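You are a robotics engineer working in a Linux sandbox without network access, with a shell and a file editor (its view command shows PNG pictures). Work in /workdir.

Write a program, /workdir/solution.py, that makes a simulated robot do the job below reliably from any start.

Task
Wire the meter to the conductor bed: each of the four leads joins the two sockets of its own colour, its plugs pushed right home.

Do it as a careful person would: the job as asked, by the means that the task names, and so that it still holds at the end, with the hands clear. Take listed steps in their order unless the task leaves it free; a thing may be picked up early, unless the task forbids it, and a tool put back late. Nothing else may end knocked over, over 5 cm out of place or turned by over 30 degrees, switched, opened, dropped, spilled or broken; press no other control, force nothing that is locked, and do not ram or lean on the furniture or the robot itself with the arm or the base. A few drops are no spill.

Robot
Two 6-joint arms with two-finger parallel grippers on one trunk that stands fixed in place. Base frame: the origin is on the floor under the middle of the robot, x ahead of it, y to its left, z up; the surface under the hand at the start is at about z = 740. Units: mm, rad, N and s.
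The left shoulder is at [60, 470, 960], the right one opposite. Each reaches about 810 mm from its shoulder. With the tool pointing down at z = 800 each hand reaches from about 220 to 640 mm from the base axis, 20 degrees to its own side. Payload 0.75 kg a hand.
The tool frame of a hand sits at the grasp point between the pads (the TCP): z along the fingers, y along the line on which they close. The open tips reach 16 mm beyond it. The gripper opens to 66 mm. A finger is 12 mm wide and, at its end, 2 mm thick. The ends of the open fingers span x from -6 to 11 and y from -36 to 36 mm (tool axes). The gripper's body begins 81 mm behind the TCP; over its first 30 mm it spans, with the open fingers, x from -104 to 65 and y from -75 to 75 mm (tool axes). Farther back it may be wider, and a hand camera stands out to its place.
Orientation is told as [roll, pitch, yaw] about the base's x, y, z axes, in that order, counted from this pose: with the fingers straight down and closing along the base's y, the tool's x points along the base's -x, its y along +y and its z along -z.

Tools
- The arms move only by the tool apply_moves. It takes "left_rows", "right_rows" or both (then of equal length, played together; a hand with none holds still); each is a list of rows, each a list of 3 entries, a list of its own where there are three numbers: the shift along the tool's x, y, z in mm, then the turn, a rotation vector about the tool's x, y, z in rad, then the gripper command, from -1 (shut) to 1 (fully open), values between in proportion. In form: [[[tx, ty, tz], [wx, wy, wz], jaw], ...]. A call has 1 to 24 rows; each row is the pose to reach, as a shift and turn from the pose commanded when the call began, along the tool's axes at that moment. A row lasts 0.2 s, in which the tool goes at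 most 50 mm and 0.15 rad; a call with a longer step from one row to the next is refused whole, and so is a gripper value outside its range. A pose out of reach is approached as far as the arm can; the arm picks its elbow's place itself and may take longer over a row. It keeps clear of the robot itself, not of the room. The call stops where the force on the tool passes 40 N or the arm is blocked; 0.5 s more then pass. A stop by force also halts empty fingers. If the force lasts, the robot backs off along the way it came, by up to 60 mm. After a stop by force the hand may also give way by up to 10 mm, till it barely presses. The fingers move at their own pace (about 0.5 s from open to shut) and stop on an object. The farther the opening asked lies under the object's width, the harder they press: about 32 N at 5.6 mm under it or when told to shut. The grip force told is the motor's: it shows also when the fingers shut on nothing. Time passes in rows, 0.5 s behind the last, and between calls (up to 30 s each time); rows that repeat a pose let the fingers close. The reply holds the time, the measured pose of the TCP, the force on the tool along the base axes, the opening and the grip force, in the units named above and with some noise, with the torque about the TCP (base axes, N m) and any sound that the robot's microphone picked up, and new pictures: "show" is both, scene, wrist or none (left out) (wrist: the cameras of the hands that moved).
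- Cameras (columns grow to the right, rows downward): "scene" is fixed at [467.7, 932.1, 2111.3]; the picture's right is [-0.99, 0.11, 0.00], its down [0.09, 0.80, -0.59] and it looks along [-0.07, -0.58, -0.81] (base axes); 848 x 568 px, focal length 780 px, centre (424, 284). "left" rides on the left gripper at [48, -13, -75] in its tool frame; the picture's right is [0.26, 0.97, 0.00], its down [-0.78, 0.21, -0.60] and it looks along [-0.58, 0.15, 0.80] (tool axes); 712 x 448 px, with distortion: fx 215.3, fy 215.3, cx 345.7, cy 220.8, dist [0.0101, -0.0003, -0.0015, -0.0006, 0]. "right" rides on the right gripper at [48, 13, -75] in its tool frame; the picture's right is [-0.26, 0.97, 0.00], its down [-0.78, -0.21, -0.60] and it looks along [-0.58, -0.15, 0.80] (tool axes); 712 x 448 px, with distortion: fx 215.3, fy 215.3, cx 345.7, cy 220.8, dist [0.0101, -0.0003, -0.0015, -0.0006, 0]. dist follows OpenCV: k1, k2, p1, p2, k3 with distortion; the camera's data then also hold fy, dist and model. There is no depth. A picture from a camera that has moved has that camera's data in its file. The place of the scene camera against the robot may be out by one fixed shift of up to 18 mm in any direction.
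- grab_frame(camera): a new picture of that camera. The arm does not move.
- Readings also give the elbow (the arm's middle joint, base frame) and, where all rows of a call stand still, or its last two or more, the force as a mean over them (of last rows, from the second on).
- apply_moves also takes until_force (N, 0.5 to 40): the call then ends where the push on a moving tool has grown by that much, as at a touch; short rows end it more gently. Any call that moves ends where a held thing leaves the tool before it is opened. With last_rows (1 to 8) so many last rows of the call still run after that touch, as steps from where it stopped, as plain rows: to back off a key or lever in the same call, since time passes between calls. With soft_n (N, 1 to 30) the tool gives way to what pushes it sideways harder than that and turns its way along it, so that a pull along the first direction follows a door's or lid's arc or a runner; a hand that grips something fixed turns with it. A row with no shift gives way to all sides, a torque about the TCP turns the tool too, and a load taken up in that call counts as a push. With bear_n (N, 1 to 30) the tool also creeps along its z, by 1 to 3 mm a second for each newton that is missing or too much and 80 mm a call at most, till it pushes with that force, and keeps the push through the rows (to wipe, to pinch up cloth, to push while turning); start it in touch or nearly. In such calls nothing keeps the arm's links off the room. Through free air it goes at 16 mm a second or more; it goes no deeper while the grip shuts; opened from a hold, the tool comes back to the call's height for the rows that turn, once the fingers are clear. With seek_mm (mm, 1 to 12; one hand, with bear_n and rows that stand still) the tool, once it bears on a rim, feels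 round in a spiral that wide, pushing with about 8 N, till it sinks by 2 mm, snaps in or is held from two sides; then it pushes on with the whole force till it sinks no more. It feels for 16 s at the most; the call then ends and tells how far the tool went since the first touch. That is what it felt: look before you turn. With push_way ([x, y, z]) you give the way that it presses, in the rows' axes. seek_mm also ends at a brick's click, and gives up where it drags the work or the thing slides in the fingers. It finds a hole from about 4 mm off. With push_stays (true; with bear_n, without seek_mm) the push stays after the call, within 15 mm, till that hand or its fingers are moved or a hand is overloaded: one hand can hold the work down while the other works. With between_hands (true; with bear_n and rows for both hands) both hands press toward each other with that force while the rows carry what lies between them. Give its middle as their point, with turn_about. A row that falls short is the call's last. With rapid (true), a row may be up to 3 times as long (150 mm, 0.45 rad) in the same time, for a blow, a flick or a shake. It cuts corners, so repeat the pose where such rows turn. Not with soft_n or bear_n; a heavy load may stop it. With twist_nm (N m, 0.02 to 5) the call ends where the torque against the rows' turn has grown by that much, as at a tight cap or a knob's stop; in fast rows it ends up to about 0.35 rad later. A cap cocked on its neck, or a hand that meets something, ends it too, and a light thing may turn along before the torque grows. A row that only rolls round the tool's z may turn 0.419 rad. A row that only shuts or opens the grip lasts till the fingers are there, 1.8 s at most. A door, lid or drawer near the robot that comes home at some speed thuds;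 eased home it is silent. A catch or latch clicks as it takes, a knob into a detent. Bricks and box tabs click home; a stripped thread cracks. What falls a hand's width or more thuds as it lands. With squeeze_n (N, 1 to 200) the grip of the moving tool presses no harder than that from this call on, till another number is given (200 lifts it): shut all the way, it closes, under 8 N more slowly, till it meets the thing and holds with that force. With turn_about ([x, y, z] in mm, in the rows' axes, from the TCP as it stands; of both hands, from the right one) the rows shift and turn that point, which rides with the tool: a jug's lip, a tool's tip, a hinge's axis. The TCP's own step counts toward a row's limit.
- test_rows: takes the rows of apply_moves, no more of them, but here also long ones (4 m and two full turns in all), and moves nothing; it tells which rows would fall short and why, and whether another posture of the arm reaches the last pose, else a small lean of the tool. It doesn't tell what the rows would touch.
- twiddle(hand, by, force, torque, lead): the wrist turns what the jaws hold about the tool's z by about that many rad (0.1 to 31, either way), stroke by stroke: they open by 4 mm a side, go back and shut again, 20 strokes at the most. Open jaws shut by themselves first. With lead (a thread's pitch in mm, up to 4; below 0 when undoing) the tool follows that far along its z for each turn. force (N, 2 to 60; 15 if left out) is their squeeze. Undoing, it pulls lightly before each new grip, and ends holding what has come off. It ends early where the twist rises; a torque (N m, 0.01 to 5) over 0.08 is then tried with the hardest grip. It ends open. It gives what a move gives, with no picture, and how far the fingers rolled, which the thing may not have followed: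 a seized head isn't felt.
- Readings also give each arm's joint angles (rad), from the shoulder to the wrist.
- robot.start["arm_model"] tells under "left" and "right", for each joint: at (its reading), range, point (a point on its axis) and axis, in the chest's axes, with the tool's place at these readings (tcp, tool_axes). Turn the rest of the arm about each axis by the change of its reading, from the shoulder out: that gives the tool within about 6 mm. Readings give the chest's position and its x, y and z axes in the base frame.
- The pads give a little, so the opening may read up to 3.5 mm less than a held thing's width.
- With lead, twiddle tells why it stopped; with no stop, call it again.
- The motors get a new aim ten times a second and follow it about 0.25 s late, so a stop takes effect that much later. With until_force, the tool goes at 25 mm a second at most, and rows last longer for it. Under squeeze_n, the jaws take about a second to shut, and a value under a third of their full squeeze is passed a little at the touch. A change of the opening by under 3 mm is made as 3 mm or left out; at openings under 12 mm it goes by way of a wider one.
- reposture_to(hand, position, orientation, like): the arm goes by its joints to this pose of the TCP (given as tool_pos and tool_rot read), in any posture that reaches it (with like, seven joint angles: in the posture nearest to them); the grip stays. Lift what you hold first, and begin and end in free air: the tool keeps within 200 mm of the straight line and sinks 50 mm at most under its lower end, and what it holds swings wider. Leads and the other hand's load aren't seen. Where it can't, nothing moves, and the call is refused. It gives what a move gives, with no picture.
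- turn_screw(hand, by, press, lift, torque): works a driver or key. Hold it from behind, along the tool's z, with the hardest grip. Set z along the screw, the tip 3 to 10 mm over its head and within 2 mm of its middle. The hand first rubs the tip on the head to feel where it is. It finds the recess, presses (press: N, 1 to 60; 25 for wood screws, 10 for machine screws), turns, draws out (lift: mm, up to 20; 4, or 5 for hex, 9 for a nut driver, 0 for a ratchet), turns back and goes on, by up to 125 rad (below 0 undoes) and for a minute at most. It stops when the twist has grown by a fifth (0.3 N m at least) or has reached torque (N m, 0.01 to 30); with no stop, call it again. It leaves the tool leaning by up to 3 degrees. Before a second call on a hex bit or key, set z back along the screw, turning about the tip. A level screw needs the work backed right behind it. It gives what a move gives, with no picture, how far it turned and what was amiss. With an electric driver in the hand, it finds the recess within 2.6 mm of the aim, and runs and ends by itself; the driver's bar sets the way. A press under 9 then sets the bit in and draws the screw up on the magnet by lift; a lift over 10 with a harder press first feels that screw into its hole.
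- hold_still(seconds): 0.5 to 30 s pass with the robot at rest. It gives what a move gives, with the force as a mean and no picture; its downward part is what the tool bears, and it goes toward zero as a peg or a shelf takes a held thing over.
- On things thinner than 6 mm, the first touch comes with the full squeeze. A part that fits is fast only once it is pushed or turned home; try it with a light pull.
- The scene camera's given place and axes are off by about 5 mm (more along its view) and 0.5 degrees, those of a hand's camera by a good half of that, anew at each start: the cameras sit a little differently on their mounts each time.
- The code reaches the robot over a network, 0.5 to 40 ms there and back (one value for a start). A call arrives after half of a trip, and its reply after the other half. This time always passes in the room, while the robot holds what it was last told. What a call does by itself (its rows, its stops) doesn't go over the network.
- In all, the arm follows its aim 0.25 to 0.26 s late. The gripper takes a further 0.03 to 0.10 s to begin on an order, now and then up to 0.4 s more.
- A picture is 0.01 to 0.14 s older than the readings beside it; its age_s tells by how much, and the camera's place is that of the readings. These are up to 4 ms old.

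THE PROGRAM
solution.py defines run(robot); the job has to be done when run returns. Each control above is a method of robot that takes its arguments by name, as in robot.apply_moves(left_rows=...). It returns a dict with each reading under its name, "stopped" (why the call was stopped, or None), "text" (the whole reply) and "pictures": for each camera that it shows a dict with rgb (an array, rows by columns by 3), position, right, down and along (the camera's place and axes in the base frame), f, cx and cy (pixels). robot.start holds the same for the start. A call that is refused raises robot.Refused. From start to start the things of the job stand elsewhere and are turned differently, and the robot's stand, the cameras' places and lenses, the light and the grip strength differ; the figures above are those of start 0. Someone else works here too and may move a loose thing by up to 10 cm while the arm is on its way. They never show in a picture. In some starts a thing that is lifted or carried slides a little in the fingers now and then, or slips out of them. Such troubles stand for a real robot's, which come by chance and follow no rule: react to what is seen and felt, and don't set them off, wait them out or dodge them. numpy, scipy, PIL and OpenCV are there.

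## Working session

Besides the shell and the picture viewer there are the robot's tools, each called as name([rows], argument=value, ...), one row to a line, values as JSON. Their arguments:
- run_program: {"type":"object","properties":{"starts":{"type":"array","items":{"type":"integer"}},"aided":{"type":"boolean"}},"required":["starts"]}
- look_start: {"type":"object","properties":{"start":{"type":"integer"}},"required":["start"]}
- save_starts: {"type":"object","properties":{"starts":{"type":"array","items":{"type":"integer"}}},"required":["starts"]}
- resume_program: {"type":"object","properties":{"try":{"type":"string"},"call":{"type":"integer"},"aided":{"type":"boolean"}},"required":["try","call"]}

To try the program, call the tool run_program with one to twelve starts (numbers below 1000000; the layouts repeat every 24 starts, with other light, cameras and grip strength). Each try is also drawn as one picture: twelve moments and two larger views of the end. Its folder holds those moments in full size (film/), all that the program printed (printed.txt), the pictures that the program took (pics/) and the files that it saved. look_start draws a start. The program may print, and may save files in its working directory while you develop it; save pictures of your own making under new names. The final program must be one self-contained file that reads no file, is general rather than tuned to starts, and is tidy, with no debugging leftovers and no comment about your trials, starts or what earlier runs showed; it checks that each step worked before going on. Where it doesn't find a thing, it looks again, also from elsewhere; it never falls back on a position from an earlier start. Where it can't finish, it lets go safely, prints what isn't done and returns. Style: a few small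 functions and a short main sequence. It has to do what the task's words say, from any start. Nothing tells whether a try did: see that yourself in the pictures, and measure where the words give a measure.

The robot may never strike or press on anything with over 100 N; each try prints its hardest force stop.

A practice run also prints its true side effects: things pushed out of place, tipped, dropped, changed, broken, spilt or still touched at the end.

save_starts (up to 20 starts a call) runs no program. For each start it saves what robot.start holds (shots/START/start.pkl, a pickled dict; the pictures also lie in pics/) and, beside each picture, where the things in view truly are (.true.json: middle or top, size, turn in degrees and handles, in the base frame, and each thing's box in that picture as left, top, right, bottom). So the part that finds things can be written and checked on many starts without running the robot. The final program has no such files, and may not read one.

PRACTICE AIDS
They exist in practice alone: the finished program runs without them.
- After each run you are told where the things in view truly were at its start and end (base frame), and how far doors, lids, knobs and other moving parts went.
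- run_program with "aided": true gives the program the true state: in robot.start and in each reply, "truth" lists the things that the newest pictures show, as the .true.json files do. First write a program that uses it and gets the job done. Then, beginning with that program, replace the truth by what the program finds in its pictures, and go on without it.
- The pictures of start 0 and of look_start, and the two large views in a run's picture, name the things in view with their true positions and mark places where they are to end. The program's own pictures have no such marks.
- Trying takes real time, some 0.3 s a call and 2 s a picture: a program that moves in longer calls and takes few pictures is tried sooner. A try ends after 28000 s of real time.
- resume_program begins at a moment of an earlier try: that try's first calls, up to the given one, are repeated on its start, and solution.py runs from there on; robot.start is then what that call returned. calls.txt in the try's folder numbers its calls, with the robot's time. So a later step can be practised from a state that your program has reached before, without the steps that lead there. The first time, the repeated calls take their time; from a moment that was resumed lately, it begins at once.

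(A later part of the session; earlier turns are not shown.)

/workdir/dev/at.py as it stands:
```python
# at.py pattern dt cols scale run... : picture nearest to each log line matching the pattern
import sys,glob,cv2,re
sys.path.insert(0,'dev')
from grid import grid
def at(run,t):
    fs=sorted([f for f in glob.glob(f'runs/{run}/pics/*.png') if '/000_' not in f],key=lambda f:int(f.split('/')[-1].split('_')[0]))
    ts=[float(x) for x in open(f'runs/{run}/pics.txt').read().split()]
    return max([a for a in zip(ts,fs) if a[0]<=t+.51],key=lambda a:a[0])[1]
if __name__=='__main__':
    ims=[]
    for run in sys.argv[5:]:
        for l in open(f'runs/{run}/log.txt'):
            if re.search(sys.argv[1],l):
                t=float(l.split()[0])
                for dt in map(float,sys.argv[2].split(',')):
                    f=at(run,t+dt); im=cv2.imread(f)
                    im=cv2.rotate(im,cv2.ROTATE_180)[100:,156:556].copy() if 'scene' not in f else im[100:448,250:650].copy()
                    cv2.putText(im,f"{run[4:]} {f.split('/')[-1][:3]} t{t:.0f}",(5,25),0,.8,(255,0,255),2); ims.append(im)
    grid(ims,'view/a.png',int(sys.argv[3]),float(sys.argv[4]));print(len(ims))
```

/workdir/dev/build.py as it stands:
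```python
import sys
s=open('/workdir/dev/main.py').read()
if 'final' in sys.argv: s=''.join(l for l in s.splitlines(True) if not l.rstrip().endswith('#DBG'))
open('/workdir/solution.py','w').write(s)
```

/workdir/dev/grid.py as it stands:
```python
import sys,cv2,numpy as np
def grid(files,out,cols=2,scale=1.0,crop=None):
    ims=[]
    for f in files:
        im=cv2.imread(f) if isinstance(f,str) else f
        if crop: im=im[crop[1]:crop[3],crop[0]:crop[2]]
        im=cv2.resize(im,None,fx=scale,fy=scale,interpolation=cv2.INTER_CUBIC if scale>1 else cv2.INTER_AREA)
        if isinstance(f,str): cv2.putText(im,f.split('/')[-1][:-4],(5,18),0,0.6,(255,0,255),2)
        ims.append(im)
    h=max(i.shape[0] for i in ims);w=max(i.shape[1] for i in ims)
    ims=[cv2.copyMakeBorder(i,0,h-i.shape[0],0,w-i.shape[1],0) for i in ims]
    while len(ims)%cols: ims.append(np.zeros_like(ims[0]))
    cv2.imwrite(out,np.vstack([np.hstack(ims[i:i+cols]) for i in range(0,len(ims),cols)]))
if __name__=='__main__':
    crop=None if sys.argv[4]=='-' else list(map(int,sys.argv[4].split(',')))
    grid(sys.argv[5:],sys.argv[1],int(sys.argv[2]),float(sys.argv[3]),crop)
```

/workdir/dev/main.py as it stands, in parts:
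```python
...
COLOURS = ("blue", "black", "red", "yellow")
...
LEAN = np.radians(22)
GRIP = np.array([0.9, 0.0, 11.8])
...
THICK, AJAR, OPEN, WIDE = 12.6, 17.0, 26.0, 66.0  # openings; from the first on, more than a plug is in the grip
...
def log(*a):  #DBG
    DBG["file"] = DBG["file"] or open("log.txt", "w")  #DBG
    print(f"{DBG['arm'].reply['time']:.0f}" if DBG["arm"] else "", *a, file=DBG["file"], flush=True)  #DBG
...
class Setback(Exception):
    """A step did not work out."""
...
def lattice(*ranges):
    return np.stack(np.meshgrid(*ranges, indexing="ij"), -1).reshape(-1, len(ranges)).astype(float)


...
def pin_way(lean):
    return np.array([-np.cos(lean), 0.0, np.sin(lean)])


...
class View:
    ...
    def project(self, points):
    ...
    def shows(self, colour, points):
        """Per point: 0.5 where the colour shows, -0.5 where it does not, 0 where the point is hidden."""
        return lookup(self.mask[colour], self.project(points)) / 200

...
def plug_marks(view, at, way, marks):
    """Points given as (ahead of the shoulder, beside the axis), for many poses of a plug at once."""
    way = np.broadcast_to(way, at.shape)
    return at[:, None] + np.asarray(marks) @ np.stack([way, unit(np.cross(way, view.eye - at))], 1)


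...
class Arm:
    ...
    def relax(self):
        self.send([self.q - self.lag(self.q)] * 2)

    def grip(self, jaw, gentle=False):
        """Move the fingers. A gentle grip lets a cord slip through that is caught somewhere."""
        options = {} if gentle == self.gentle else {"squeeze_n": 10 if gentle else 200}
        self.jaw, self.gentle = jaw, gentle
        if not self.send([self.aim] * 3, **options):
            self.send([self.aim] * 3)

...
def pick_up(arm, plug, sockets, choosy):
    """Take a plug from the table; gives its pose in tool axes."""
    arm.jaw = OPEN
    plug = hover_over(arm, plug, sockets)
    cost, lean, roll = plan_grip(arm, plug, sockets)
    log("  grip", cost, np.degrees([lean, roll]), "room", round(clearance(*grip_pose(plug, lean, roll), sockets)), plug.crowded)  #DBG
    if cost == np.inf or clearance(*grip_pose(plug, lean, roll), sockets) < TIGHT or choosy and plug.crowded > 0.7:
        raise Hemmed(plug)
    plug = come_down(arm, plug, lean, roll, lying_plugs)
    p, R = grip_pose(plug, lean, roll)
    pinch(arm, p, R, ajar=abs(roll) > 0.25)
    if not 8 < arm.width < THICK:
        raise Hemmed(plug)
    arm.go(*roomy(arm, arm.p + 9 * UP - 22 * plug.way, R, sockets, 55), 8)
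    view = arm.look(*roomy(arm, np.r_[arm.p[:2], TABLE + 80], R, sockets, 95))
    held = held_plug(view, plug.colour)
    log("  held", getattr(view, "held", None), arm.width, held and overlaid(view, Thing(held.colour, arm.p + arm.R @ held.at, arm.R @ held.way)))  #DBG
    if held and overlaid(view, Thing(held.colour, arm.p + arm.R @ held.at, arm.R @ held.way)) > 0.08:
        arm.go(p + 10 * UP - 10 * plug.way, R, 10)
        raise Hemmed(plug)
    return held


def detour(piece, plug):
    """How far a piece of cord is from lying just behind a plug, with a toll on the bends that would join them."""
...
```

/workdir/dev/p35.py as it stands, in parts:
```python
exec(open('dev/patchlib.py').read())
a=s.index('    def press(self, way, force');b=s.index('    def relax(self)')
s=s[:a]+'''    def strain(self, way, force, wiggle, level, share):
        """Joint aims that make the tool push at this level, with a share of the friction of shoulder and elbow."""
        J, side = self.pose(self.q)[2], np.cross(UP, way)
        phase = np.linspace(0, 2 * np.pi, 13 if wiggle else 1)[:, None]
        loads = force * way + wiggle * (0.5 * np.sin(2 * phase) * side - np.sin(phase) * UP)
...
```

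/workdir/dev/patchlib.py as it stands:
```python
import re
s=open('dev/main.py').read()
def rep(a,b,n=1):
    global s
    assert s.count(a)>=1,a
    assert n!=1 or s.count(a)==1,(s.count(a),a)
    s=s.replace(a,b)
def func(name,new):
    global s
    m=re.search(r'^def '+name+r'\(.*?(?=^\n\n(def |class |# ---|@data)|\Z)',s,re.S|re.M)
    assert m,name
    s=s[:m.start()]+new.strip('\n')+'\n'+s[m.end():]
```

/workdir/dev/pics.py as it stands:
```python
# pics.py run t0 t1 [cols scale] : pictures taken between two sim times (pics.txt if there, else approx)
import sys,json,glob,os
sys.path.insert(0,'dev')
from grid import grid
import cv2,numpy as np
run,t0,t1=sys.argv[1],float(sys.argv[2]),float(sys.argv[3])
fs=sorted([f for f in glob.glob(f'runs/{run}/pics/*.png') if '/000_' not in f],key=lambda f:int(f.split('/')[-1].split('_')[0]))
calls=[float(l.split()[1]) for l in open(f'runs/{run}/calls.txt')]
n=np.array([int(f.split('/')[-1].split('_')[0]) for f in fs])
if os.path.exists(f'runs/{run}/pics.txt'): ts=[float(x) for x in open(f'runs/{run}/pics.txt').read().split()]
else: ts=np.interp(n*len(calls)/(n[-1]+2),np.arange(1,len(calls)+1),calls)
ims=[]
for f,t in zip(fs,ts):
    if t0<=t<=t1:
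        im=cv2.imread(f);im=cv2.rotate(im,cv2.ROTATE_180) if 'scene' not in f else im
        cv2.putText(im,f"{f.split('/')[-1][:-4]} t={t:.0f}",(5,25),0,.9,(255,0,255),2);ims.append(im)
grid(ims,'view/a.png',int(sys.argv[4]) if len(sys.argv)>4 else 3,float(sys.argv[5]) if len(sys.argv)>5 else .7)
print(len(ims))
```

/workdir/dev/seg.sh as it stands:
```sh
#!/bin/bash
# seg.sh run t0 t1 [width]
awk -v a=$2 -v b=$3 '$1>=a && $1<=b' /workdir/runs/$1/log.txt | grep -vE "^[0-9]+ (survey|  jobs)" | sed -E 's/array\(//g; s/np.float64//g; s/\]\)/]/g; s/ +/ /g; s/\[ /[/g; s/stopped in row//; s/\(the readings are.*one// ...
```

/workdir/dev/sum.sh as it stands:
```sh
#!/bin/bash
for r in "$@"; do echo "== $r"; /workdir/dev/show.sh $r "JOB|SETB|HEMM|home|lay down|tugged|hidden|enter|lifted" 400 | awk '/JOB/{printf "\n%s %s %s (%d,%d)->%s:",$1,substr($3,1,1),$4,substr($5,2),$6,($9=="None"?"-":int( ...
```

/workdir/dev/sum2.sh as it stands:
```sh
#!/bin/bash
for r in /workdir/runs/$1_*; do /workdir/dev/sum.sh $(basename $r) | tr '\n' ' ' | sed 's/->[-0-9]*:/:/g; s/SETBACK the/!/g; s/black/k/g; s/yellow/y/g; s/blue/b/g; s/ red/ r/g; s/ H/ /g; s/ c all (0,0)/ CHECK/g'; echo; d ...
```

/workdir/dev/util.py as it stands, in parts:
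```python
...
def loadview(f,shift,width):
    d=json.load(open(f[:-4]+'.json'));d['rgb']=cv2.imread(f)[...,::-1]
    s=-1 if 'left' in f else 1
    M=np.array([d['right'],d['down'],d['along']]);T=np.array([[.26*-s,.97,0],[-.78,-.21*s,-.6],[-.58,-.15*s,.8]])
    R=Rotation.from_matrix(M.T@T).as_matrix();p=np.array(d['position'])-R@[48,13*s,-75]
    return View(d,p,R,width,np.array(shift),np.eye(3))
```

```bash
cd /workdir; python3 - <<'EOF'
exec(open('dev/patchlib.py').read())
rep('''            return held
    raise Setback("the plug does not come out")''','''            return held
    arm.relax()
    arm.grip(OPEN)
    raise Setback("the plug does not come out")''')
open('dev/main.py','w').write(s)
EOF
python3 dev/build.py; cp dev/main.py dev/main_042.py
```

```text
(no output)
```

run_program(starts=[81,79,91,73,75,76,78,80], aided=true)

```text
start 81: the program ran to its end; ended at 1136 s after 549 calls; force stops 1, the hardest at 40 N; side effects: none; picture: runs/042_start81/film.png
truly, at the start (base frame, mm): blue meter lead middle [500.0, 289.0, 743.0]; blue banana plug middle [450.0, 162.0, 746.0], turned -13.0 degrees; blue banana plug middle [492.0, 128.0, 746.0], turned 132.0 degrees; red meter lead middle [244.0, 251.0, 743.0]; red banana plug middle [253.0, 92.0, 746.0], turned 94.0 degrees; red banana plug middle [306.0, 104.0, 746.0], turned 91.0 degrees; black meter lead middle [483.0, -148.0, 743.0]; black banana plug middle [414.0, -16.0, 746.0], turned 2.0 degrees; black banana plug middle [460.0, 12.0, 746.0], turned -108.0 degrees; yellow meter lead middle [259.0, -225.0, 743.0]; yellow banana plug middle [237.0, -67.0, 746.0], turned -66.0 degrees; yellow banana plug middle [291.0, -69.0, 746.0], turned -32.0 degrees
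truly, at the end (base frame, mm): blue meter lead middle [390.0, -114.0, 758.0]; blue banana plug middle [517.0, -25.0, 782.0], turned 90.0 degrees; blue banana plug middle [517.0, -230.0, 782.0], turned -96.0 degrees; red meter lead middle [397.0, 201.0, 758.0]; red banana plug middle [517.0, 330.0, 782.0], turned -93.0 degrees; red banana plug middle [517.0, 75.0, 782.0], turned -105.0 degrees; black meter lead middle [376.0, -195.0, 756.0]; black banana plug middle [517.0, -75.0, 782.0], turned -124.0 degrees; black banana plug middle [517.0, -330.0, 782.0], turned 104.0 degrees; yellow meter lead middle [418.0, 106.0, 767.0]; yellow banana plug middle [517.0, 25.0, 782.0], turned 91.0 degrees; yellow banana plug middle [517.0, 230.0, 782.0], turned -95.0 degrees

start 79: the program ran to its end; ended at 959 s after 457 calls; force stops 0; side effects: none; picture: runs/042_start79/film.png
truly, at the start (base frame, mm): blue meter lead middle [382.0, 238.0, 743.0]; blue banana plug middle [378.0, 79.0, 746.0], turned 102.0 degrees; blue banana plug middle [431.0, 86.0, 746.0], turned 147.0 degrees; red meter lead middle [240.0, 301.0, 743.0]; red banana plug middle [246.0, 142.0, 746.0], turned 93.0 degrees; red banana plug middle [299.0, 153.0, 746.0], turned 90.0 degrees; black meter lead middle [395.0, -286.0, 743.0]; black banana plug middle [398.0, -127.0, 746.0], turned -56.0 degrees; black banana plug middle [451.0, -137.0, 746.0], turned -144.0 degrees; yellow meter lead middle [276.0, -152.0, 743.0]; yellow banana plug middle [333.0, -4.0, 746.0], turned -95.0 degrees; yellow banana plug middle [379.0, -31.0, 746.0], turned -61.0 degrees
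truly, at the end (base frame, mm): blue meter lead middle [369.0, -128.0, 758.0]; blue banana plug middle [517.0, -230.0, 782.0], turned -121.0 degrees; blue banana plug middle [517.0, -25.0, 782.0], turned 90.0 degrees; red meter lead middle [398.0, 203.0, 759.0]; red banana plug middle [517.0, 330.0, 782.0], turned -90.0 degrees; red banana plug middle [517.0, 75.0, 782.0], turned 115.0 degrees; black meter lead middle [375.0, -203.0, 757.0]; black banana plug middle [517.0, -75.0, 782.0], turned 123.0 degrees; black banana plug middle [517.0, -330.0, 782.0], turned 93.0 degrees; yellow meter lead middle [387.0, 125.0, 762.0]; yellow banana plug middle [517.0, 25.0, 782.0], turned -90.0 degrees; yellow banana plug middle [517.0, 230.0, 782.0], turned 90.0 degrees

start 91: the program ran to its end; ended at 1020 s after 501 calls; force stops 0; side effects: none; picture: runs/042_start91/film.png
truly, at the start (base frame, mm): blue meter lead middle [363.0, 361.0, 743.0]; blue banana plug middle [291.0, 215.0, 746.0], turned -109.0 degrees; blue banana plug middle [361.0, 202.0, 746.0], turned -7.0 degrees; red meter lead middle [287.0, 295.0, 743.0]; red banana plug middle [266.0, 138.0, 746.0], turned 25.0 degrees; red banana plug middle [320.0, 139.0, 746.0], turned 162.0 degrees; black meter lead middle [446.0, -228.0, 743.0]; black banana plug middle [387.0, -95.0, 746.0], turned 1.0 degrees; black banana plug middle [433.0, -66.0, 746.0], turned -115.0 degrees; yellow meter lead middle [331.0, -109.0, 743.0]; yellow banana plug middle [242.0, 16.0, 746.0], turned -24.0 degrees; yellow banana plug middle [286.0, 47.0, 746.0], turned -21.0 degrees
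truly, at the end (base frame, mm): blue meter lead middle [339.0, -27.0, 759.0]; blue banana plug middle [467.0, 75.0, 782.0], turned -139.0 degrees; blue banana plug middle [467.0, -130.0, 782.0], turned 126.0 degrees; red meter lead middle [334.0, 295.0, 772.0]; red banana plug middle [467.0, 430.0, 782.0], turned -90.0 degrees; red banana plug middle [467.0, 175.0, 782.0], turned 90.0 degrees; black meter lead middle [351.0, -107.0, 758.0]; black banana plug middle [467.0, -230.0, 782.0], turned 99.0 degrees; black banana plug middle [467.0, 25.0, 782.0], turned -101.0 degrees; yellow meter lead middle [319.0, 234.0, 759.0]; yellow banana plug middle [467.0, 330.0, 782.0], turned 91.0 degrees; yellow banana plug middle [467.0, 125.0, 782.0], turned -123.0 degrees

start 73: the program ran to its end; ended at 1221 s after 584 calls; force stops 14, the hardest at 40 N; side effects: none; picture: runs/042_start73/film.png
truly, at the start (base frame, mm): blue meter lead middle [289.0, 219.0, 747.0]; blue banana plug middle [351.0, 75.0, 746.0], turned -44.0 degrees; blue banana plug middle [396.0, 104.0, 746.0], turned 179.0 degrees; red meter lead middle [333.0, 288.0, 743.0]; red banana plug middle [246.0, 155.0, 746.0], turned 38.0 degrees; red banana plug middle [295.0, 134.0, 746.0], turned 131.0 degrees; black meter lead middle [433.0, -275.0, 743.0]; black banana plug middle [353.0, -148.0, 746.0], turned -3.0 degrees; black banana plug middle [397.0, -117.0, 746.0], turned -102.0 degrees; yellow meter lead middle [234.0, -146.0, 743.0]; yellow banana plug middle [247.0, 13.0, 746.0], turned -78.0 degrees; yellow banana plug middle [299.0, -1.0, 746.0], turned -44.0 degrees
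truly, at the end (base frame, mm): blue meter lead middle [426.0, -10.0, 783.0]; blue banana plug middle [467.0, -180.0, 782.0], turned -90.0 degrees; blue banana plug middle [467.0, 25.0, 782.0], turned -102.0 degrees; red meter lead middle [361.0, 257.0, 757.0]; red banana plug middle [467.0, 380.0, 782.0], turned -94.0 degrees; red banana plug middle [467.0, 125.0, 782.0], turned -114.0 degrees; black meter lead middle [324.0, -140.0, 757.0]; black banana plug middle [463.0, -25.0, 782.0], turned 141.0 degrees; black banana plug middle [467.0, -280.0, 782.0], turned 96.0 degrees; yellow meter lead middle [438.0, 92.0, 781.0]; yellow banana plug middle [467.0, 280.0, 782.0], turned -90.0 degrees; yellow banana plug middle [467.0, 74.0, 782.0], turned 116.0 degrees

start 75: the program ran to its end; ended at 992 s after 482 calls; force stops 2, the hardest at 40 N; side effects: none; picture: runs/042_start75/film.png
truly, at the start (base frame, mm): blue meter lead middle [401.0, 284.0, 743.0]; blue banana plug middle [460.0, 128.0, 746.0], turned 86.0 degrees; blue banana plug middle [502.0, 172.0, 746.0], turned 45.0 degrees; red meter lead middle [387.0, 348.0, 744.0]; red banana plug middle [393.0, 189.0, 746.0], turned -78.0 degrees; red banana plug middle [432.0, 197.0, 746.0], turned -162.0 degrees; black meter lead middle [361.0, -154.0, 743.0]; black banana plug middle [369.0, 9.0, 746.0], turned -69.0 degrees; black banana plug middle [418.0, -15.0, 746.0], turned -169.0 degrees; yellow meter lead middle [278.0, -336.0, 743.0]; yellow banana plug middle [271.0, -177.0, 746.0], turned -71.0 degrees; yellow banana plug middle [324.0, -184.0, 746.0], turned 179.0 degrees
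truly, at the end (base frame, mm): blue meter lead middle [370.0, -122.0, 766.0]; blue banana plug middle [517.0, -25.0, 782.0], turned 90.0 degrees; blue banana plug middle [517.0, -230.0, 782.0], turned 90.0 degrees; red meter lead middle [393.0, 200.0, 758.0]; red banana plug middle [517.0, 330.0, 782.0], turned -94.0 degrees; red banana plug middle [517.0, 75.0, 782.0], turned -107.0 degrees; black meter lead middle [387.0, -210.0, 764.0]; black banana plug middle [517.0, -330.0, 782.0], turned 90.0 degrees; black banana plug middle [517.0, -75.0, 782.0], turned -115.0 degrees; yellow meter lead middle [370.0, 130.0, 769.0]; yellow banana plug middle [517.0, 25.0, 782.0], turned -90.0 degrees; yellow banana plug middle [517.0, 230.0, 782.0], turned -89.0 degrees

start 76: the program ran to its end; ended at 1065 s after 505 calls; force stops 0; side effects: none; picture: runs/042_start76/film.png
truly, at the start (base frame, mm): blue meter lead middle [402.0, 112.0, 743.0]; blue banana plug middle [378.0, -46.0, 746.0], turned 95.0 degrees; blue banana plug middle [432.0, -45.0, 746.0], turned 140.0 degrees; red meter lead middle [252.0, 223.0, 743.0]; red banana plug middle [299.0, 71.0, 746.0], turned 113.0 degrees; red banana plug middle [347.0, 95.0, 746.0], turned 105.0 degrees; black meter lead middle [415.0, -274.0, 743.0]; black banana plug middle [372.0, -124.0, 746.0], turned -165.0 degrees; black banana plug middle [424.0, -112.0, 746.0], turned -17.0 degrees; yellow meter lead middle [359.0, -335.0, 743.0]; yellow banana plug middle [264.0, -207.0, 746.0], turned -96.0 degrees; yellow banana plug middle [312.0, -184.0, 746.0], turned 114.0 degrees
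truly, at the end (base frame, mm): blue meter lead middle [388.0, -172.0, 761.0]; blue banana plug middle [517.0, -75.0, 782.0], turned -90.0 degrees; blue banana plug middle [517.0, -280.0, 782.0], turned -134.0 degrees; red meter lead middle [374.0, 154.0, 759.0]; red banana plug middle [517.0, 25.0, 782.0], turned 95.0 degrees; red banana plug middle [517.0, 280.0, 782.0], turned -89.0 degrees; black meter lead middle [386.0, -266.0, 766.0]; black banana plug middle [517.0, -125.0, 782.0], turned -133.0 degrees; black banana plug middle [517.0, -380.0, 782.0], turned 90.0 degrees; yellow meter lead middle [424.0, 91.0, 760.0]; yellow banana plug middle [517.0, 180.0, 782.0], turned 90.0 degrees; yellow banana plug middle [517.0, -25.0, 782.0], turned -96.0 degrees

start 78: the program ran to its end; ended at 958 s after 465 calls; force stops 1, the hardest at 40 N; side effects: none; picture: runs/042_start78/film.png
truly, at the start (base frame, mm): blue meter lead middle [369.0, 154.0, 743.0]; blue banana plug middle [345.0, -6.0, 746.0], turned 44.0 degrees; blue banana plug middle [395.0, 13.0, 746.0], turned -173.0 degrees; red meter lead middle [393.0, 325.0, 743.0]; red banana plug middle [342.0, 174.0, 746.0], turned 172.0 degrees; red banana plug middle [395.0, 166.0, 746.0], turned 96.0 degrees; black meter lead middle [484.0, -193.0, 743.0]; black banana plug middle [412.0, -68.0, 746.0], turned 15.0 degrees; black banana plug middle [454.0, -33.0, 746.0], turned -108.0 degrees; yellow meter lead middle [249.0, -266.0, 743.0]; yellow banana plug middle [242.0, -107.0, 746.0], turned -71.0 degrees; yellow banana plug middle [296.0, -114.0, 746.0], turned -37.0 degrees
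truly, at the end (base frame, mm): blue meter lead middle [372.0, -126.0, 768.0]; blue banana plug middle [517.0, -25.0, 782.0], turned 87.0 degrees; blue banana plug middle [517.0, -230.0, 782.0], turned 90.0 degrees; red meter lead middle [375.0, 203.0, 758.0]; red banana plug middle [517.0, 75.0, 782.0], turned 91.0 degrees; red banana plug middle [517.0, 330.0, 782.0], turned -91.0 degrees; black meter lead middle [406.0, -224.0, 776.0]; black banana plug middle [517.0, -330.0, 782.0], turned 90.0 degrees; black banana plug middle [517.0, -75.0, 782.0], turned 90.0 degrees; yellow meter lead middle [369.0, 129.0, 767.0]; yellow banana plug middle [517.0, 25.0, 782.0], turned -90.0 degrees; yellow banana plug middle [517.0, 230.0, 782.0], turned -88.0 degrees

start 80: the program ran to its end; ended at 1081 s after 500 calls; force stops 0; side effects: none; picture: runs/042_start80/film.png
truly, at the start (base frame, mm): blue meter lead middle [335.0, 156.0, 743.0]; blue banana plug middle [390.0, 7.0, 746.0], turned 106.0 degrees; blue banana plug middle [439.0, 34.0, 746.0], turned 130.0 degrees; red meter lead middle [331.0, 214.0, 745.0]; red banana plug middle [255.0, 70.0, 746.0], turned -108.0 degrees; red banana plug middle [298.0, 64.0, 746.0], turned -112.0 degrees; black meter lead middle [488.0, -305.0, 743.0]; black banana plug middle [454.0, -164.0, 746.0], turned 20.0 degrees; black banana plug middle [505.0, -144.0, 746.0], turned -151.0 degrees; yellow meter lead middle [348.0, -280.0, 743.0]; yellow banana plug middle [256.0, -151.0, 746.0], turned -38.0 degrees; yellow banana plug middle [304.0, -128.0, 746.0], turned -4.0 degrees
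truly, at the end (base frame, mm): blue meter lead middle [369.0, -129.0, 756.0]; blue banana plug middle [517.0, -230.0, 782.0], turned -95.0 degrees; blue banana plug middle [517.0, -25.0, 782.0], turned 91.0 degrees; red meter lead middle [380.0, 192.0, 770.0]; red banana plug middle [517.0, 330.0, 782.0], turned -92.0 degrees; red banana plug middle [517.0, 75.0, 782.0], turned 90.0 degrees; black meter lead middle [409.0, -194.0, 766.0]; black banana plug middle [517.0, -75.0, 782.0], turned 83.0 degrees; black banana plug middle [517.0, -330.0, 782.0], turned -87.0 degrees; yellow meter lead middle [388.0, 124.0, 763.0]; yellow banana plug middle [517.0, 25.0, 782.0], turned -90.0 degrees; yellow banana plug middle [517.0, 230.0, 782.0], turned 93.0 degrees
```

```bash
cd /workdir; dev/sum2.sh 042 | cut -c1-1200; grep -h " pull " runs/042_*/log.txt | awk '{print $3}' | sort | uniq -c
```

```text
== 042_start73  56 l r (238,150): e T 120 l b (402,110): e T 173 l r (289,154): EM^^^^ e T 256 l r (259,94): e T 311 l y (243,19): lay 342 r k (398,-109): e T 403 r k (369,-188): EM^^^^ e T 485 r b (326,6): EM^^^^ e T 562 l y (299,9): e T 610 l y (384,-5): EM^^^^ e T 681 r k (277,-54): e F F F F 824 l y (351,204): e T 876 l b (316,245): lay 914 l b (344,9): lay 940 r b (305,-33): e F T 1008 CHECK: F F F T F F F F F F 
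== 042_start75  55 r k (434,-26): e T 113 r k (379,11): EM^^^^ e T 194 r k (361,-243): e T 251 r y (277,-171): lay 286 r y (323,-121): e T 335 l b (504,160): ! move was stopped; 372 l r (438,175): e T 421 l r (468,73): EM^^^^ e T 494 l r (345,207): e T 544 l b (460,105): e T 597 r y (371,-245): EM^^^^ e T 669 l y (352,153): e T 739 l b (557,133): EM^^^^ e T 811 r b (432,-176): e T 852 CHECK: F F F F F F F F 
== 042_start76  55 l r (304,56): e T 114 l r (376,98): EM^^^^ e ! plug has shifted in the fingers; 195 l r (346,222): e T 249 l r (355,30): e T 308 r k (434,-99): e F T 391 r k (378,-125): EM^^^^ e T 479 r b (441,-48): lay 512 r b (337,-79): e T 564 r y (321,-170): e T 616 r b (394,-42): EM^^^^ e T 690 r y (264,-239): EM^^^^ e T 767 r k (407,-59): e T 822 r b (341,-72): e T 868 l y (374,-83): e T 919 CHECK: F F F F F F F F 
== 042_start78  57 l r (337,164): e T 122 l r (460,182): EM^^^^ e T 198 l r (305,228): e T 255 r b (461,-77): e T 309 r y (256,-133): e T 361 r k (465,-21): ! plug has shifted in the fingers; 412 r y (332,-174): EM^^^^ e T 489 l y (418,167): e T 533 r b (412,-39): EM^^^^ e T 610 r b (334,-26): e T 654 r k (453,68): e T 698 r k (459,-40): EM^^^^ e T 773 r k (350,-246): e T 818 CHECK: F F F F F F F F 
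== 042_start79  57 l r (248,124): e T 119 r k (468,-153): e T 174 r y (335,3): e T 224 r k (396,-199): EM^^^^ e T 308 r k (349,-72): e T 363 l b (439,71): e T 420 l r (300,135): EM^^^^ e F T 519 r b (394,-45): EM^^^^ e T 597 r b (345,-173): e T 646 l r (342,63): e T 696 r y (455,-124): EM^^^^ e T 771 l y (341,163): e T 814 CHECK: F F F F F F F F 
== 042_start80  56 l r (256,70): e T 122 r k (506,-125): EM tug 184 r k (450,-67): e T 236 l r (303,118): EM^^^^ e T 322 l b (448,11): e T 376 r b (394,9): EM^^^^ e T 455 l r (317,53): e T 510 r y (261,-160): e T 565 r b (358,-206): e T 612 l y (357,-142): EM^^^^ e T 688 l y (308,191): lay 725 l y (390,237): e F T 794 r k (568,-159): EM^^^^ e T 871 r k (319,-264): e F T 940 CHECK: F F F F F F F F 
== 042_start81  55 l r (249,70): e T 114 l r (294,85): EM^^^^ e T 195 r k (463,9): lay 242 r k (431,-18): e T 296 r k (325,49): EM^^^^ e T 372 r k (356,-225): e e T 438 r y (249,-71): lay 475 r y (314,-21): e T 521 l b (495,114): EM tug 571 r y (351,-130): EM^^^^ e T 647 l y (269,134): e T 695 l b (429,86): e T 746 l r (312,59): e F T 844 l b (547,67): EM^^^^ e e e T 950 r b (306,-198): e T 996 CHECK: F F F F F F F F 
== 042_start91  55 l r (268,122): e T 119 l y (234,13): e F T 202 r k (434,-44): lay 247 l y (383,75): EM^^^^ e T 329 r k (407,-98): e T 379 r k (372,16): EM^^^^ e T 456 r k (340,-49): e T 506 l y (312,80): e T 554 l b (288,203): e e T 616 l r (333,165): EM^^^^ e T 693 l b (464,139): EM^^^^ e T 766 l b (308,208): lay 794 l r (362,110): e T 841 r b (318,29): e T 882 CHECK: F F F F F F F F 
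     32 14
     31 16
      2 18
```

```bash
cd /workdir; dev/seg.sh 042_start73 700 824 190 | grep -v " down\| again"; echo ...; dev/seg.sh 042_start73 1008 1221 190 | grep -B0 -A0 -E "4[56][0-9].0, -2[0-9].0" 
```

```text
700 shut [-1.14 0.72 -0.46] 11.6 32.7
702 held [15.13 -0.07 -1.16 -0.08 0. 0.85 0.88] 11.6 0.0
708 sight 45 0 ring [471.75 -26.96 785.1 ] [-0. 0. -0.02] [1. 0.92 -0.13] tip-ring [-40.84 7.97 -0.12] [0. 0.03 -0.08] ([407.0, -16.0, 781.0], 91, 94.0)
708 held [14.23 0.02 -0.96 -0.04 0. 0.85 0.83] 11.6
710 sight 20 0 ring [472.78 -27.81 785.95] [0. -0. 0.] [0.93 0.69 -0.1 ] tip-ring [-20.24 2.84 0.72] [0. 0.05 -0.08] ([429.0, -22.0, 783.0], 92, 102.0)
717 enter [0. -0.5] [0.5 0.42 -0.28] [3.66 -0.84 0.12] [6.87 -0.79 0.15] [11.11 -0.6 0.49] [-18.6, -6.1, 0.9] ([460.0, -26.0, 783.0], 87, 46.0)
721 press 22 1 0.7 [452.2 -28.6 796.9] [-16.3, 2.6, 2.1] None ([462.0, -25.0, 783.0], 88, 41.0)
722 STOP  5 (right hand): the force on the tool passed its limit at 40 N  [452.1 -28.4 797.8]
726 press 25 0.5 0.9 [455.3 -28.3 796.2] [-19.1, -0.5, 2.3] None ([465.0, -25.0, 782.0], 89, 27.0)
728 STOP  4 (right hand): the force on the tool passed its limit at 40 N  [454.8 -28.1 796.6]
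732 STOP  17 (right hand): the force on the tool passed its limit at 40 N  [455.3 -28.1 796.3]
736 press 28 0 -0.6 [456.7 -27.7 795.5] [-18.7, -1.3, 0.5] None ([465.0, -25.0, 782.0], 91, -126.0)
738 home False ([464.0, -25.0, 782.0], 91, -117.0)
741 inspect right black [472.78 -27.78 785.94] seated [469.1 -27.32 784.96 -0. 0.01 6.67 0.86 0.8 ] ring None ([464.0, -25.0, 782.0], 91, -116.0)
743 inspect right black [475.77 -27.11 785. ] seated [469.39 -27.08 785.3 -0. 0.01 5.47 0.9 0.79] ring None ([464.0, -25.0, 782.0], 91, -116.0)
751 press 22 1 0.0 [451.2 -27.5 794.3] [-17.1, 2.6, 3.1] None ([465.0, -25.0, 782.0], 91, -170.0)
755 press 25 1 -0.7 [451.7 -27.3 794.3] [-27.3, -10.5, 3.1] None ([465.0, -25.0, 782.0], 91, 145.0)
757 STOP  9 (right hand): the force on the tool passed its limit at 40 N  [451.6 -27.3 795.2]
759 STOP  9 (right hand): the force on the tool passed its limit at 40 N  [451.7 -27.3 795.2]
763 press 28 0 0.2 [452.5 -27.1 794. ] [-19.0, 1.5, 0.8] None ([465.0, -25.0, 782.0], 91, 151.0)
766 home False ([464.0, -25.0, 782.0], 91, -159.0)
768 inspect right black [474.86 -27. 785.34] seated [469.02 -26.83 785.31 0. 0.01 5.39 0.92 0.78] ring None ([464.0, -25.0, 782.0], 91, -163.0)
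777 press 22 1 0.0 [447.4 -27.5 794.6] [-23.0, -6.5, 1.6] None ([465.0, -25.0, 782.0], 91, 124.0)
781 press 25 1 -0.7 [447.9 -27.2 794.8] [-25.5, -9.4, 2.7] None ([465.0, -25.0, 782.0], 91, 120.0)
785 press 28 1 -0.5 [448.6 -27. 794.8] [-33.5, -19.2, 3.6] None ([465.0, -25.0, 782.0], 91, 119.0)
787 home False ([464.0, -25.0, 782.0], 91, 127.0)
790 inspect right black [474.41 -26.94 785.35] seated [469.34 -27.13 785.17 0. 0.01 5.91 0.9 0.81] ring None ([464.0, -25.0, 782.0], 91, 125.0)
799 press 22 1 0.0 [449.5 -27.4 792.9] [-22.7, -5.4, 2.8] None ([464.0, -25.0, 782.0], 91, 118.0)
803 STOP  17 (right hand): the force on the tool passed its limit at 40 N  [449.6 -27.3 794.6]
807 press 25 0.5 0.7 [450.5 -27.2 793.5] [-30.5, -15.0, 2.4] None ([465.0, -25.0, 782.0], 91, 102.0)
808 STOP  3 (right hand): the force on the tool passed its limit at 40 N  [450. -27.5 794.4]
812 press 28 0.5 0.5 [451. -27. 793.2] [-33.9, -20.5, 2.1] None ([465.0, -25.0, 782.0], 91, 108.0)
814 home False ([464.0, -25.0, 782.0], 91, 111.0)
817 inspect right black [475.26 -27.1 785.22] seated [469.53 -27.23 785.59 0. 0.01 5.3 0.92 0.8 ] ring None ([464.0, -25.0, 782.0], 91, 109.0)
824 STATE [('blu', 315, 193, 747), ('blu', 467, 25, 782), ('red', 467, 380, 782), ('red', 467, 125, 782), ('bla', 464, -25, 782), ('bla', 467, -280, 782), ('yel', 329, 212, 746), ('yel', 467
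824 JOB left yellow [351.24 204.69 746.2 ] -> [473.37 285.79 782.12]
...
1042 inspect right black [474.83 -27.23 785.63] seated [470.46 -26.33 785.79 0.01 0. 3.95 0.88 0.61] ring None ([464.0, -25.0, 782.0], 90, 92.0)
1050 press 22 1 0.0 [451.8 -28. 793.3] [-28.8, -15.6, 0.7] None ([465.0, -25.0, 782.0], 91, 101.0)
--
1058 press 25 0.5 0.3 [452.6 -27.5 793.2] [-21.8, -3.2, 2.8] None ([465.0, -25.0, 782.0], 91, 105.0)
--
1065 press 28 0 0.3 [453.5 -27.4 793.1] [-20.7, -0.7, 0.9] None ([465.0, -25.0, 782.0], 91, 108.0)
1068 home False ([464.0, -25.0, 782.0], 90, 101.0)
1070 inspect right black [474.42 -26.57 785.79] seated [477.73 -26.36 785.7 0.03 -0.01 -3.37 0.65 0.57] ring None ([464.0, -25.0, 782.0], 91, 104.0)
1072 inspect right black [474.42 -26.57 785.79] seated [470.8 -25.84 786.12 -0.01 0. 4.41 0.86 0.56] ring None ([464.0, -25.0, 782.0], 91, 104.0)
1081 press 22 1 0.0 [453.8 -27.5 796. ] [-28.9, -15.8, 0.1] None ([465.0, -25.0, 782.0], 91, 108.0)
1085 press 25 1 -0.7 [454.7 -27.2 795.9] [-30.5, -15.2, 1.1] snap ([465.0, -24.0, 782.0], 90, 95.0)
1089 home True ([463.0, -25.0, 782.0], 91, 139.0)
1091 inspect right black [475.33 -25.22 786.14] seated None ring None ([463.0, -25.0, 782.0], 91, 139.0)
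1093 inspect right black [475.33 -25.22 786.14] seated [469.85 -25.25 785.44 -0. -0.01 6.44 0.84 0.58] ring None ([463.0, -25.0, 782.0], 91, 139.0)
1102 press 22 1 0.0 [450.6 -26.5 794.1] [-18.8, 1.1, 4.4] None ([465.0, -24.0, 781.0], 92, 168.0)
--
1107 press 25 0.5 0.4 [451.7 -26.2 794.4] [-25.4, -10.6, 2.6] None ([465.0, -24.0, 781.0], 92, 153.0)
--
1115 press 28 0 0.2 [453.2 -25.7 794. ] [-19.3, 1.3, 1.3] None ([465.0, -24.0, 781.0], 92, 171.0)
1118 home False ([464.0, -25.0, 782.0], 91, 140.0)
1120 inspect right black [476.32 -25.09 785.4 ] seated [564.11 -38.84 745.82 0.13 -0.03 -8.85 0.24 0.55] ring None ([464.0, -25.0, 782.0], 91, 140.0)
1122 inspect right black [476.32 -25.09 785.4 ] seated [471.27 -25.27 785.01 -0. 0.01 4.81 0.92 0.56] ring None ([464.0, -25.0, 782.0], 91, 140.0)
```

```bash
cd /workdir; python3 dev/pics.py 042_start73 701 745 3 0.9
```

```text
5
```

View /workdir/view/a.png

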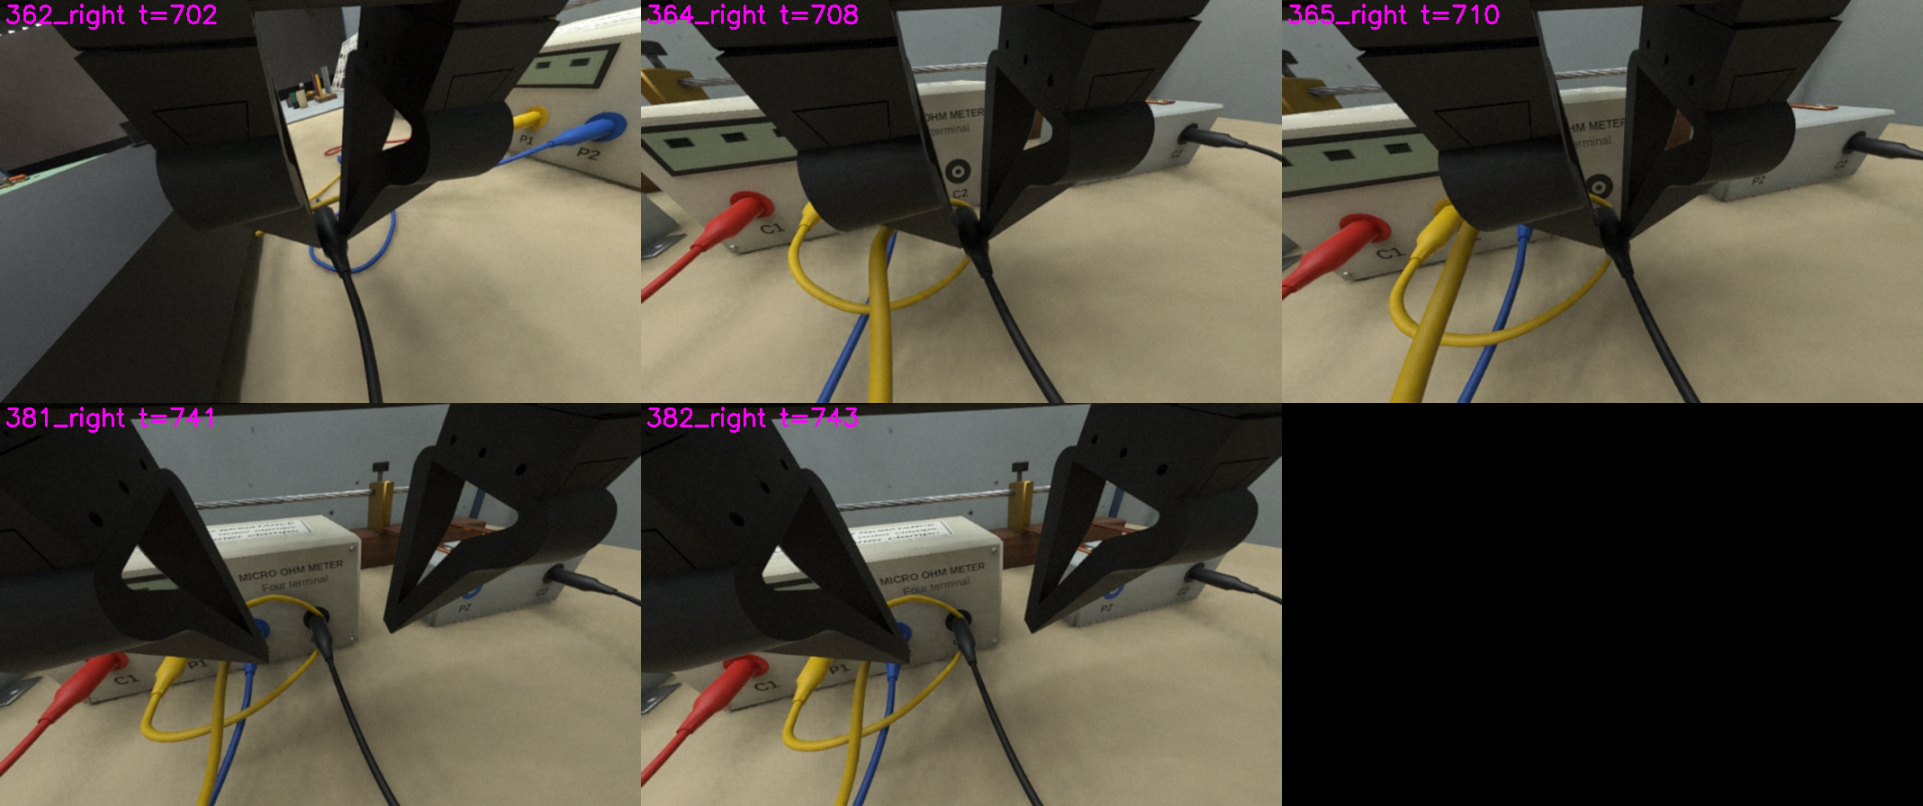

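```bash
cd /workdir; ls dev | tr '\n' ' '; echo; grep -l "View(" dev/t*.py dev/*lib*.py | tail -5; cat runs/042_start73/pics/381_right.json; du -sh runs; python3 - <<'EOF'
import cv2,numpy as np
ims=[]
for n,(x,y) in (('362',(345,235)),('364',(355,230)),('381',(355,240))):
    im=cv2.rotate(cv2.imread(f'/workdir/runs/042_start73/pics/{n}_right.png'),cv2.ROTATE_180)
    ims.append(cv2.resize(im[y-60:y+60,x-60:x+60],None,fx=4,fy=4,interpolation=cv2.INTER_CUBIC))
cv2.imwrite('/workdir/view/a.png',np.hstack(ims))
EOF
```

```text
arm.py at.py b1.py b2.py b3.py b4.py base.py build.py e1.py e2.py e3.py e4.py e5.py e6.py e7.py e8.py e8base.py exp_common.py fin.py frames.pkl geo.py grid.py id1.py id2.py kin.py main.py main_019.py main_021.py main_023.py main_024.py main_025.py main_026.py main_027.py main_028.py main_029.py main_036.py main_042.py mk.sh mont.py p26.py p27.py p28.py p29.py p30.py p31.py p32.py p33.py p34.py p35.py patch1.py patch2.py patch3.py patch4.py patch5.py patch6.py patchlib.py pics.py prof.py scn.py see.py seg.sh show.sh state.sh stops.sh sum.sh sum2.sh t1.py t10.py t11.py t12.py t13.py t2.py t20.py t21.py t22.py t23.py t24.py t25.py t26.py t27.py t28.py t29.py t3.py t30.py t31.py t32.py t33.py t34.py t35.py t36.py t37.py t38.py t4.py t5.py t6.py t7.py t8.py t9.py tr.py tri.py util.py variants.py vis.py 
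dev/t1.py
dev/t2.py
dev/t9.py
{"position": [349.1, -10.2, 877.3], "right": [0.3088, 0.9476, 0.0814], "down": [0.5228, -0.2407, 0.8178], "along": [0.7945, -0.2099, -0.5697], "f": 215.3, "cx": 345.7, "cy": 220.8, "fy": 215.3, "dist": [0.0101, -0.0003, -0.0015, -0.0006, 0], "model": "radial", "age_s": 0.037}8.1G	runs
```

View /workdir/view/a.png

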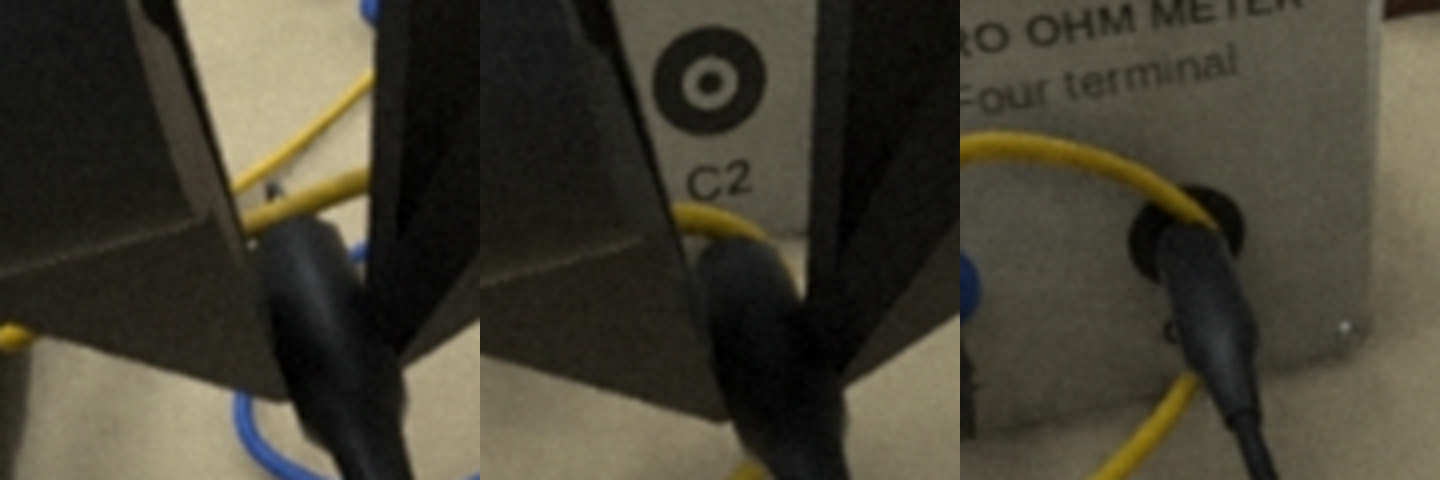

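```bash
cd /workdir; cat dev/t31.py | head -40; echo ----; cat dev/util.py | head -60; ls runs | sed 's/_.*//' | uniq -c | tail -22 | tr '\n' ' '
```

```text
exec(open('dev/main.py').read()); exec(open('dev/util.py').read())
from at import at
import re,glob
from numpy import array
def off(run,side):
    for l in open(f'runs/{run}/log.txt'):
        w=l.replace('[',' ').replace(']',' ').split()
        if w[1]==side: return np.array(w[2:5],float)
ims=[]
for run in sys.argv[1:]:
    plug=None;state=[]
    for l in open(f'runs/{run}/log.txt'):
        t=float(l.split()[0])
        if ' sockets ' in l: S=eval(l[l.index('['):l.rindex(')]')+2])
        if 'STATE' in l: state=eval(l[l.index('['):])
        if ' JOB ' in l: colour=l.split()[3];plug=None
        if 'again 60 [(' in l:
            m=re.search(r'array\((\[.*?\])\), (-?\d+)',l);plug=Thing(colour,np.array(eval(m[1])),heading(np.radians(float(m[2]))))
        if re.search(r'piece \d+ \[\(',l) and plug:
            socks=[Thing(c,p,heading(0),gap=1 if any(abs(s[2]-p[1])<20 and s[3]>775 for s in state) else None) for c,p in S]
            f=at(run,t);v=loadview(f,off(run,'left' if 'left' in f else 'right'),0)
            old=[np.array(eval(x)) for x in re.findall(r'array\((\[.*?\])\)',l)[:2]]
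            ps=[p for p in free_pieces(v,colour,socks,before_panels(v.p,socks,80),190) if max(clearance(*grip_pose(p,a,0),socks) for a in (LEAN,.14,-.14))>4]
            new=min(ps,key=lambda p:detour(p,plug)+200*p.crowded)
            im=v.rgb[...,::-1].astype(np.uint8).copy()
            P=lambda p:tuple(v.project(p).round().astype(int).tolist())
            cv2.line(im,P(plug.at),P(plug.at-43*plug.way),(255,0,255),1)
            cv2.circle(im,P(old[0]-17*old[1]-4*UP),9,(0,0,255),2);cv2.circle(im,P(new.at-17*new.way-4*UP),5,(0,200,0),2)
            im=cv2.rotate(im,cv2.ROTATE_180)[170:,176:536].copy()
            cv2.putText(im,f"{run[:3]}_{run[9:]} t{t:.0f}",(5,20),0,.6,(255,0,255),2);ims.append(im)
grid(ims,'view/a.png',5,.9);print(len(ims))
----
import sys;sys.path.insert(0,'dev')
from grid import grid
np.set_printoptions(precision=2,suppress=True,linewidth=200)
def mkview(r,side,shift=np.zeros(3)):
    R=Rotation.from_euler('xyz',r[side+'_tool_rot']).as_matrix()@DOWN
    return View(r['pictures'][side],np.array(r[side+'_tool_pos']),R,r[side+"_width"],shift,np.eye(3))
def calib(r,side):
    v=mkview(r,side);x,q=fit(v,v.tint['black'],lambda x:finger_outline(v,x),np.zeros(3),[10,10,10],(20,12,6,3,2),masked=False);return x,q
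def draw(v,lasts,crop=None,scale=1,mask=True):
    im=v.rgb[...,::-1].astype(np.uint8).copy()
    if mask:
        for c in cv2.findContours(v.free.astype(np.uint8),cv2.RETR_LIST,cv2.CHAIN_APPROX_NONE)[0]: cv2.polylines(im,[c],True,(255,255,0),1)
    x0,y0,x1,y1=crop or (0,0,712,448);im=cv2.resize(im[y0:y1,x0:x1],None,fx=scale,fy=scale,interpolation=cv2.INTER_CUBIC)
    for uv,found,used,miss in lasts:
        for u,ok in zip(uv,used): cv2.circle(im,tuple((((u-[x0,y0]+.5)*scale-.5)*4).round().astype(int).tolist()),4 if scale<2 else 6,(0,255,0) if ok else (255,0,255),-1,cv2.LINE_AA,2)
    return im
import json
def loadview(f,shift,width):
    d=json.load(open(f[:-4]+'.json'));d['rgb']=cv2.imread(f)[...,::-1]
    s=-1 if 'left' in f else 1
    M=np.array([d['right'],d['down'],d['along']]);T=np.array([[.26*-s,.97,0],[-.78,-.21*s,-.6],[-.58,-.15*s,.8]])
    R=Rotation.from_matrix(M.T@T).as_matrix();p=np.array(d['position'])-R@[48,13*s,-75]
    return View(d,p,R,width,np.array(shift),np.eye(3))
      4 021       4 022       8 023      12 024      12 025      12 026      12 027      12 028       1 029       1 030       1 031       1 032       1 033       1 034       1 035      12 036       1 037       1 038       8 039       1 040       1 041       8 042 
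```

```bash
cd /workdir; cat dev/at.py; cat > dev/t39.py <<'EOF'
exec(open('dev/main.py').read()); exec(open('dev/util.py').read())
from at import at
import re,glob,os
def off(run,side):
    for l in open(f'runs/{run}/log.txt'):
        w=l.replace('[',' ').replace(']',' ').split()
        if w[1]==side: return np.array(w[2:5],float)
out=[]
for run in sorted(os.listdir('runs')):
    if run[:3] not in ('025','026','027','028','036','039','042') or not os.path.exists(f'runs/{run}/log.txt'): continue
    prev=''
    for l in open(f'runs/{run}/log.txt'):
        if ' JOB ' in l: colour=l.split()[3]
        if ' held [' in l and 'sight 45' in prev:
            t=float(l.split()[0]); x=np.array(l[l.index('[')+1:l.index(']')].split(),float)
            try: f=at(run,t)
            except Exception as e: print(run,t,e); continue
            if 'scene' in f: continue
            v=loadview(f,off(run,'left' if 'left' in f else 'right'),13)
            way=pin_way(LEAN+x[3])+[0,x[4],0]; a=GRIP+x[0]*way+[0,x[1],-x[2]]
            A,W=v.p+v.R@a,v.R@way
            marks=plug_marks(v,A[None],W,lattice(np.arange(0,26,1.),np.arange(-7,8,1.)))[0]
            S={c:v.shows(c,marks).reshape(26,15).astype(np.float16) for c in COLOURS}
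            u=v.project(A+8*W).round().astype(int)
            out.append((run,t,colour,S,v.rgb[max(0,u[1]-40):u[1]+40,u[0]-40:u[0]+40].copy(),x))
        prev=l
pickle.dump(out,open('dev/pins.pkl','wb'));print(len(out))
EOF
time python3 dev/t39.py
```

```text
# at.py pattern dt cols scale run... : picture nearest to each log line matching the pattern
import sys,glob,cv2,re
sys.path.insert(0,'dev')
from grid import grid
def at(run,t):
    fs=sorted([f for f in glob.glob(f'runs/{run}/pics/*.png') if '/000_' not in f],key=lambda f:int(f.split('/')[-1].split('_')[0]))
    ts=[float(x) for x in open(f'runs/{run}/pics.txt').read().split()]
    return max([a for a in zip(ts,fs) if a[0]<=t+.51],key=lambda a:a[0])[1]
if __name__=='__main__':
    ims=[]
    for run in sys.argv[5:]:
        for l in open(f'runs/{run}/log.txt'):
            if re.search(sys.argv[1],l):
                t=float(l.split()[0])
                for dt in map(float,sys.argv[2].split(',')):
                    f=at(run,t+dt); im=cv2.imread(f)
                    im=cv2.rotate(im,cv2.ROTATE_180)[100:,156:556].copy() if 'scene' not in f else im[100:448,250:650].copy()
                    cv2.putText(im,f"{run[4:]} {f.split('/')[-1][:3]} t{t:.0f}",(5,25),0,.8,(255,0,255),2); ims.append(im)
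    grid(ims,'view/a.png',int(sys.argv[3]),float(sys.argv[4]));print(len(ims))
743
real	0m31.967s
user	0m24.567s
sys	0m5.868s
```

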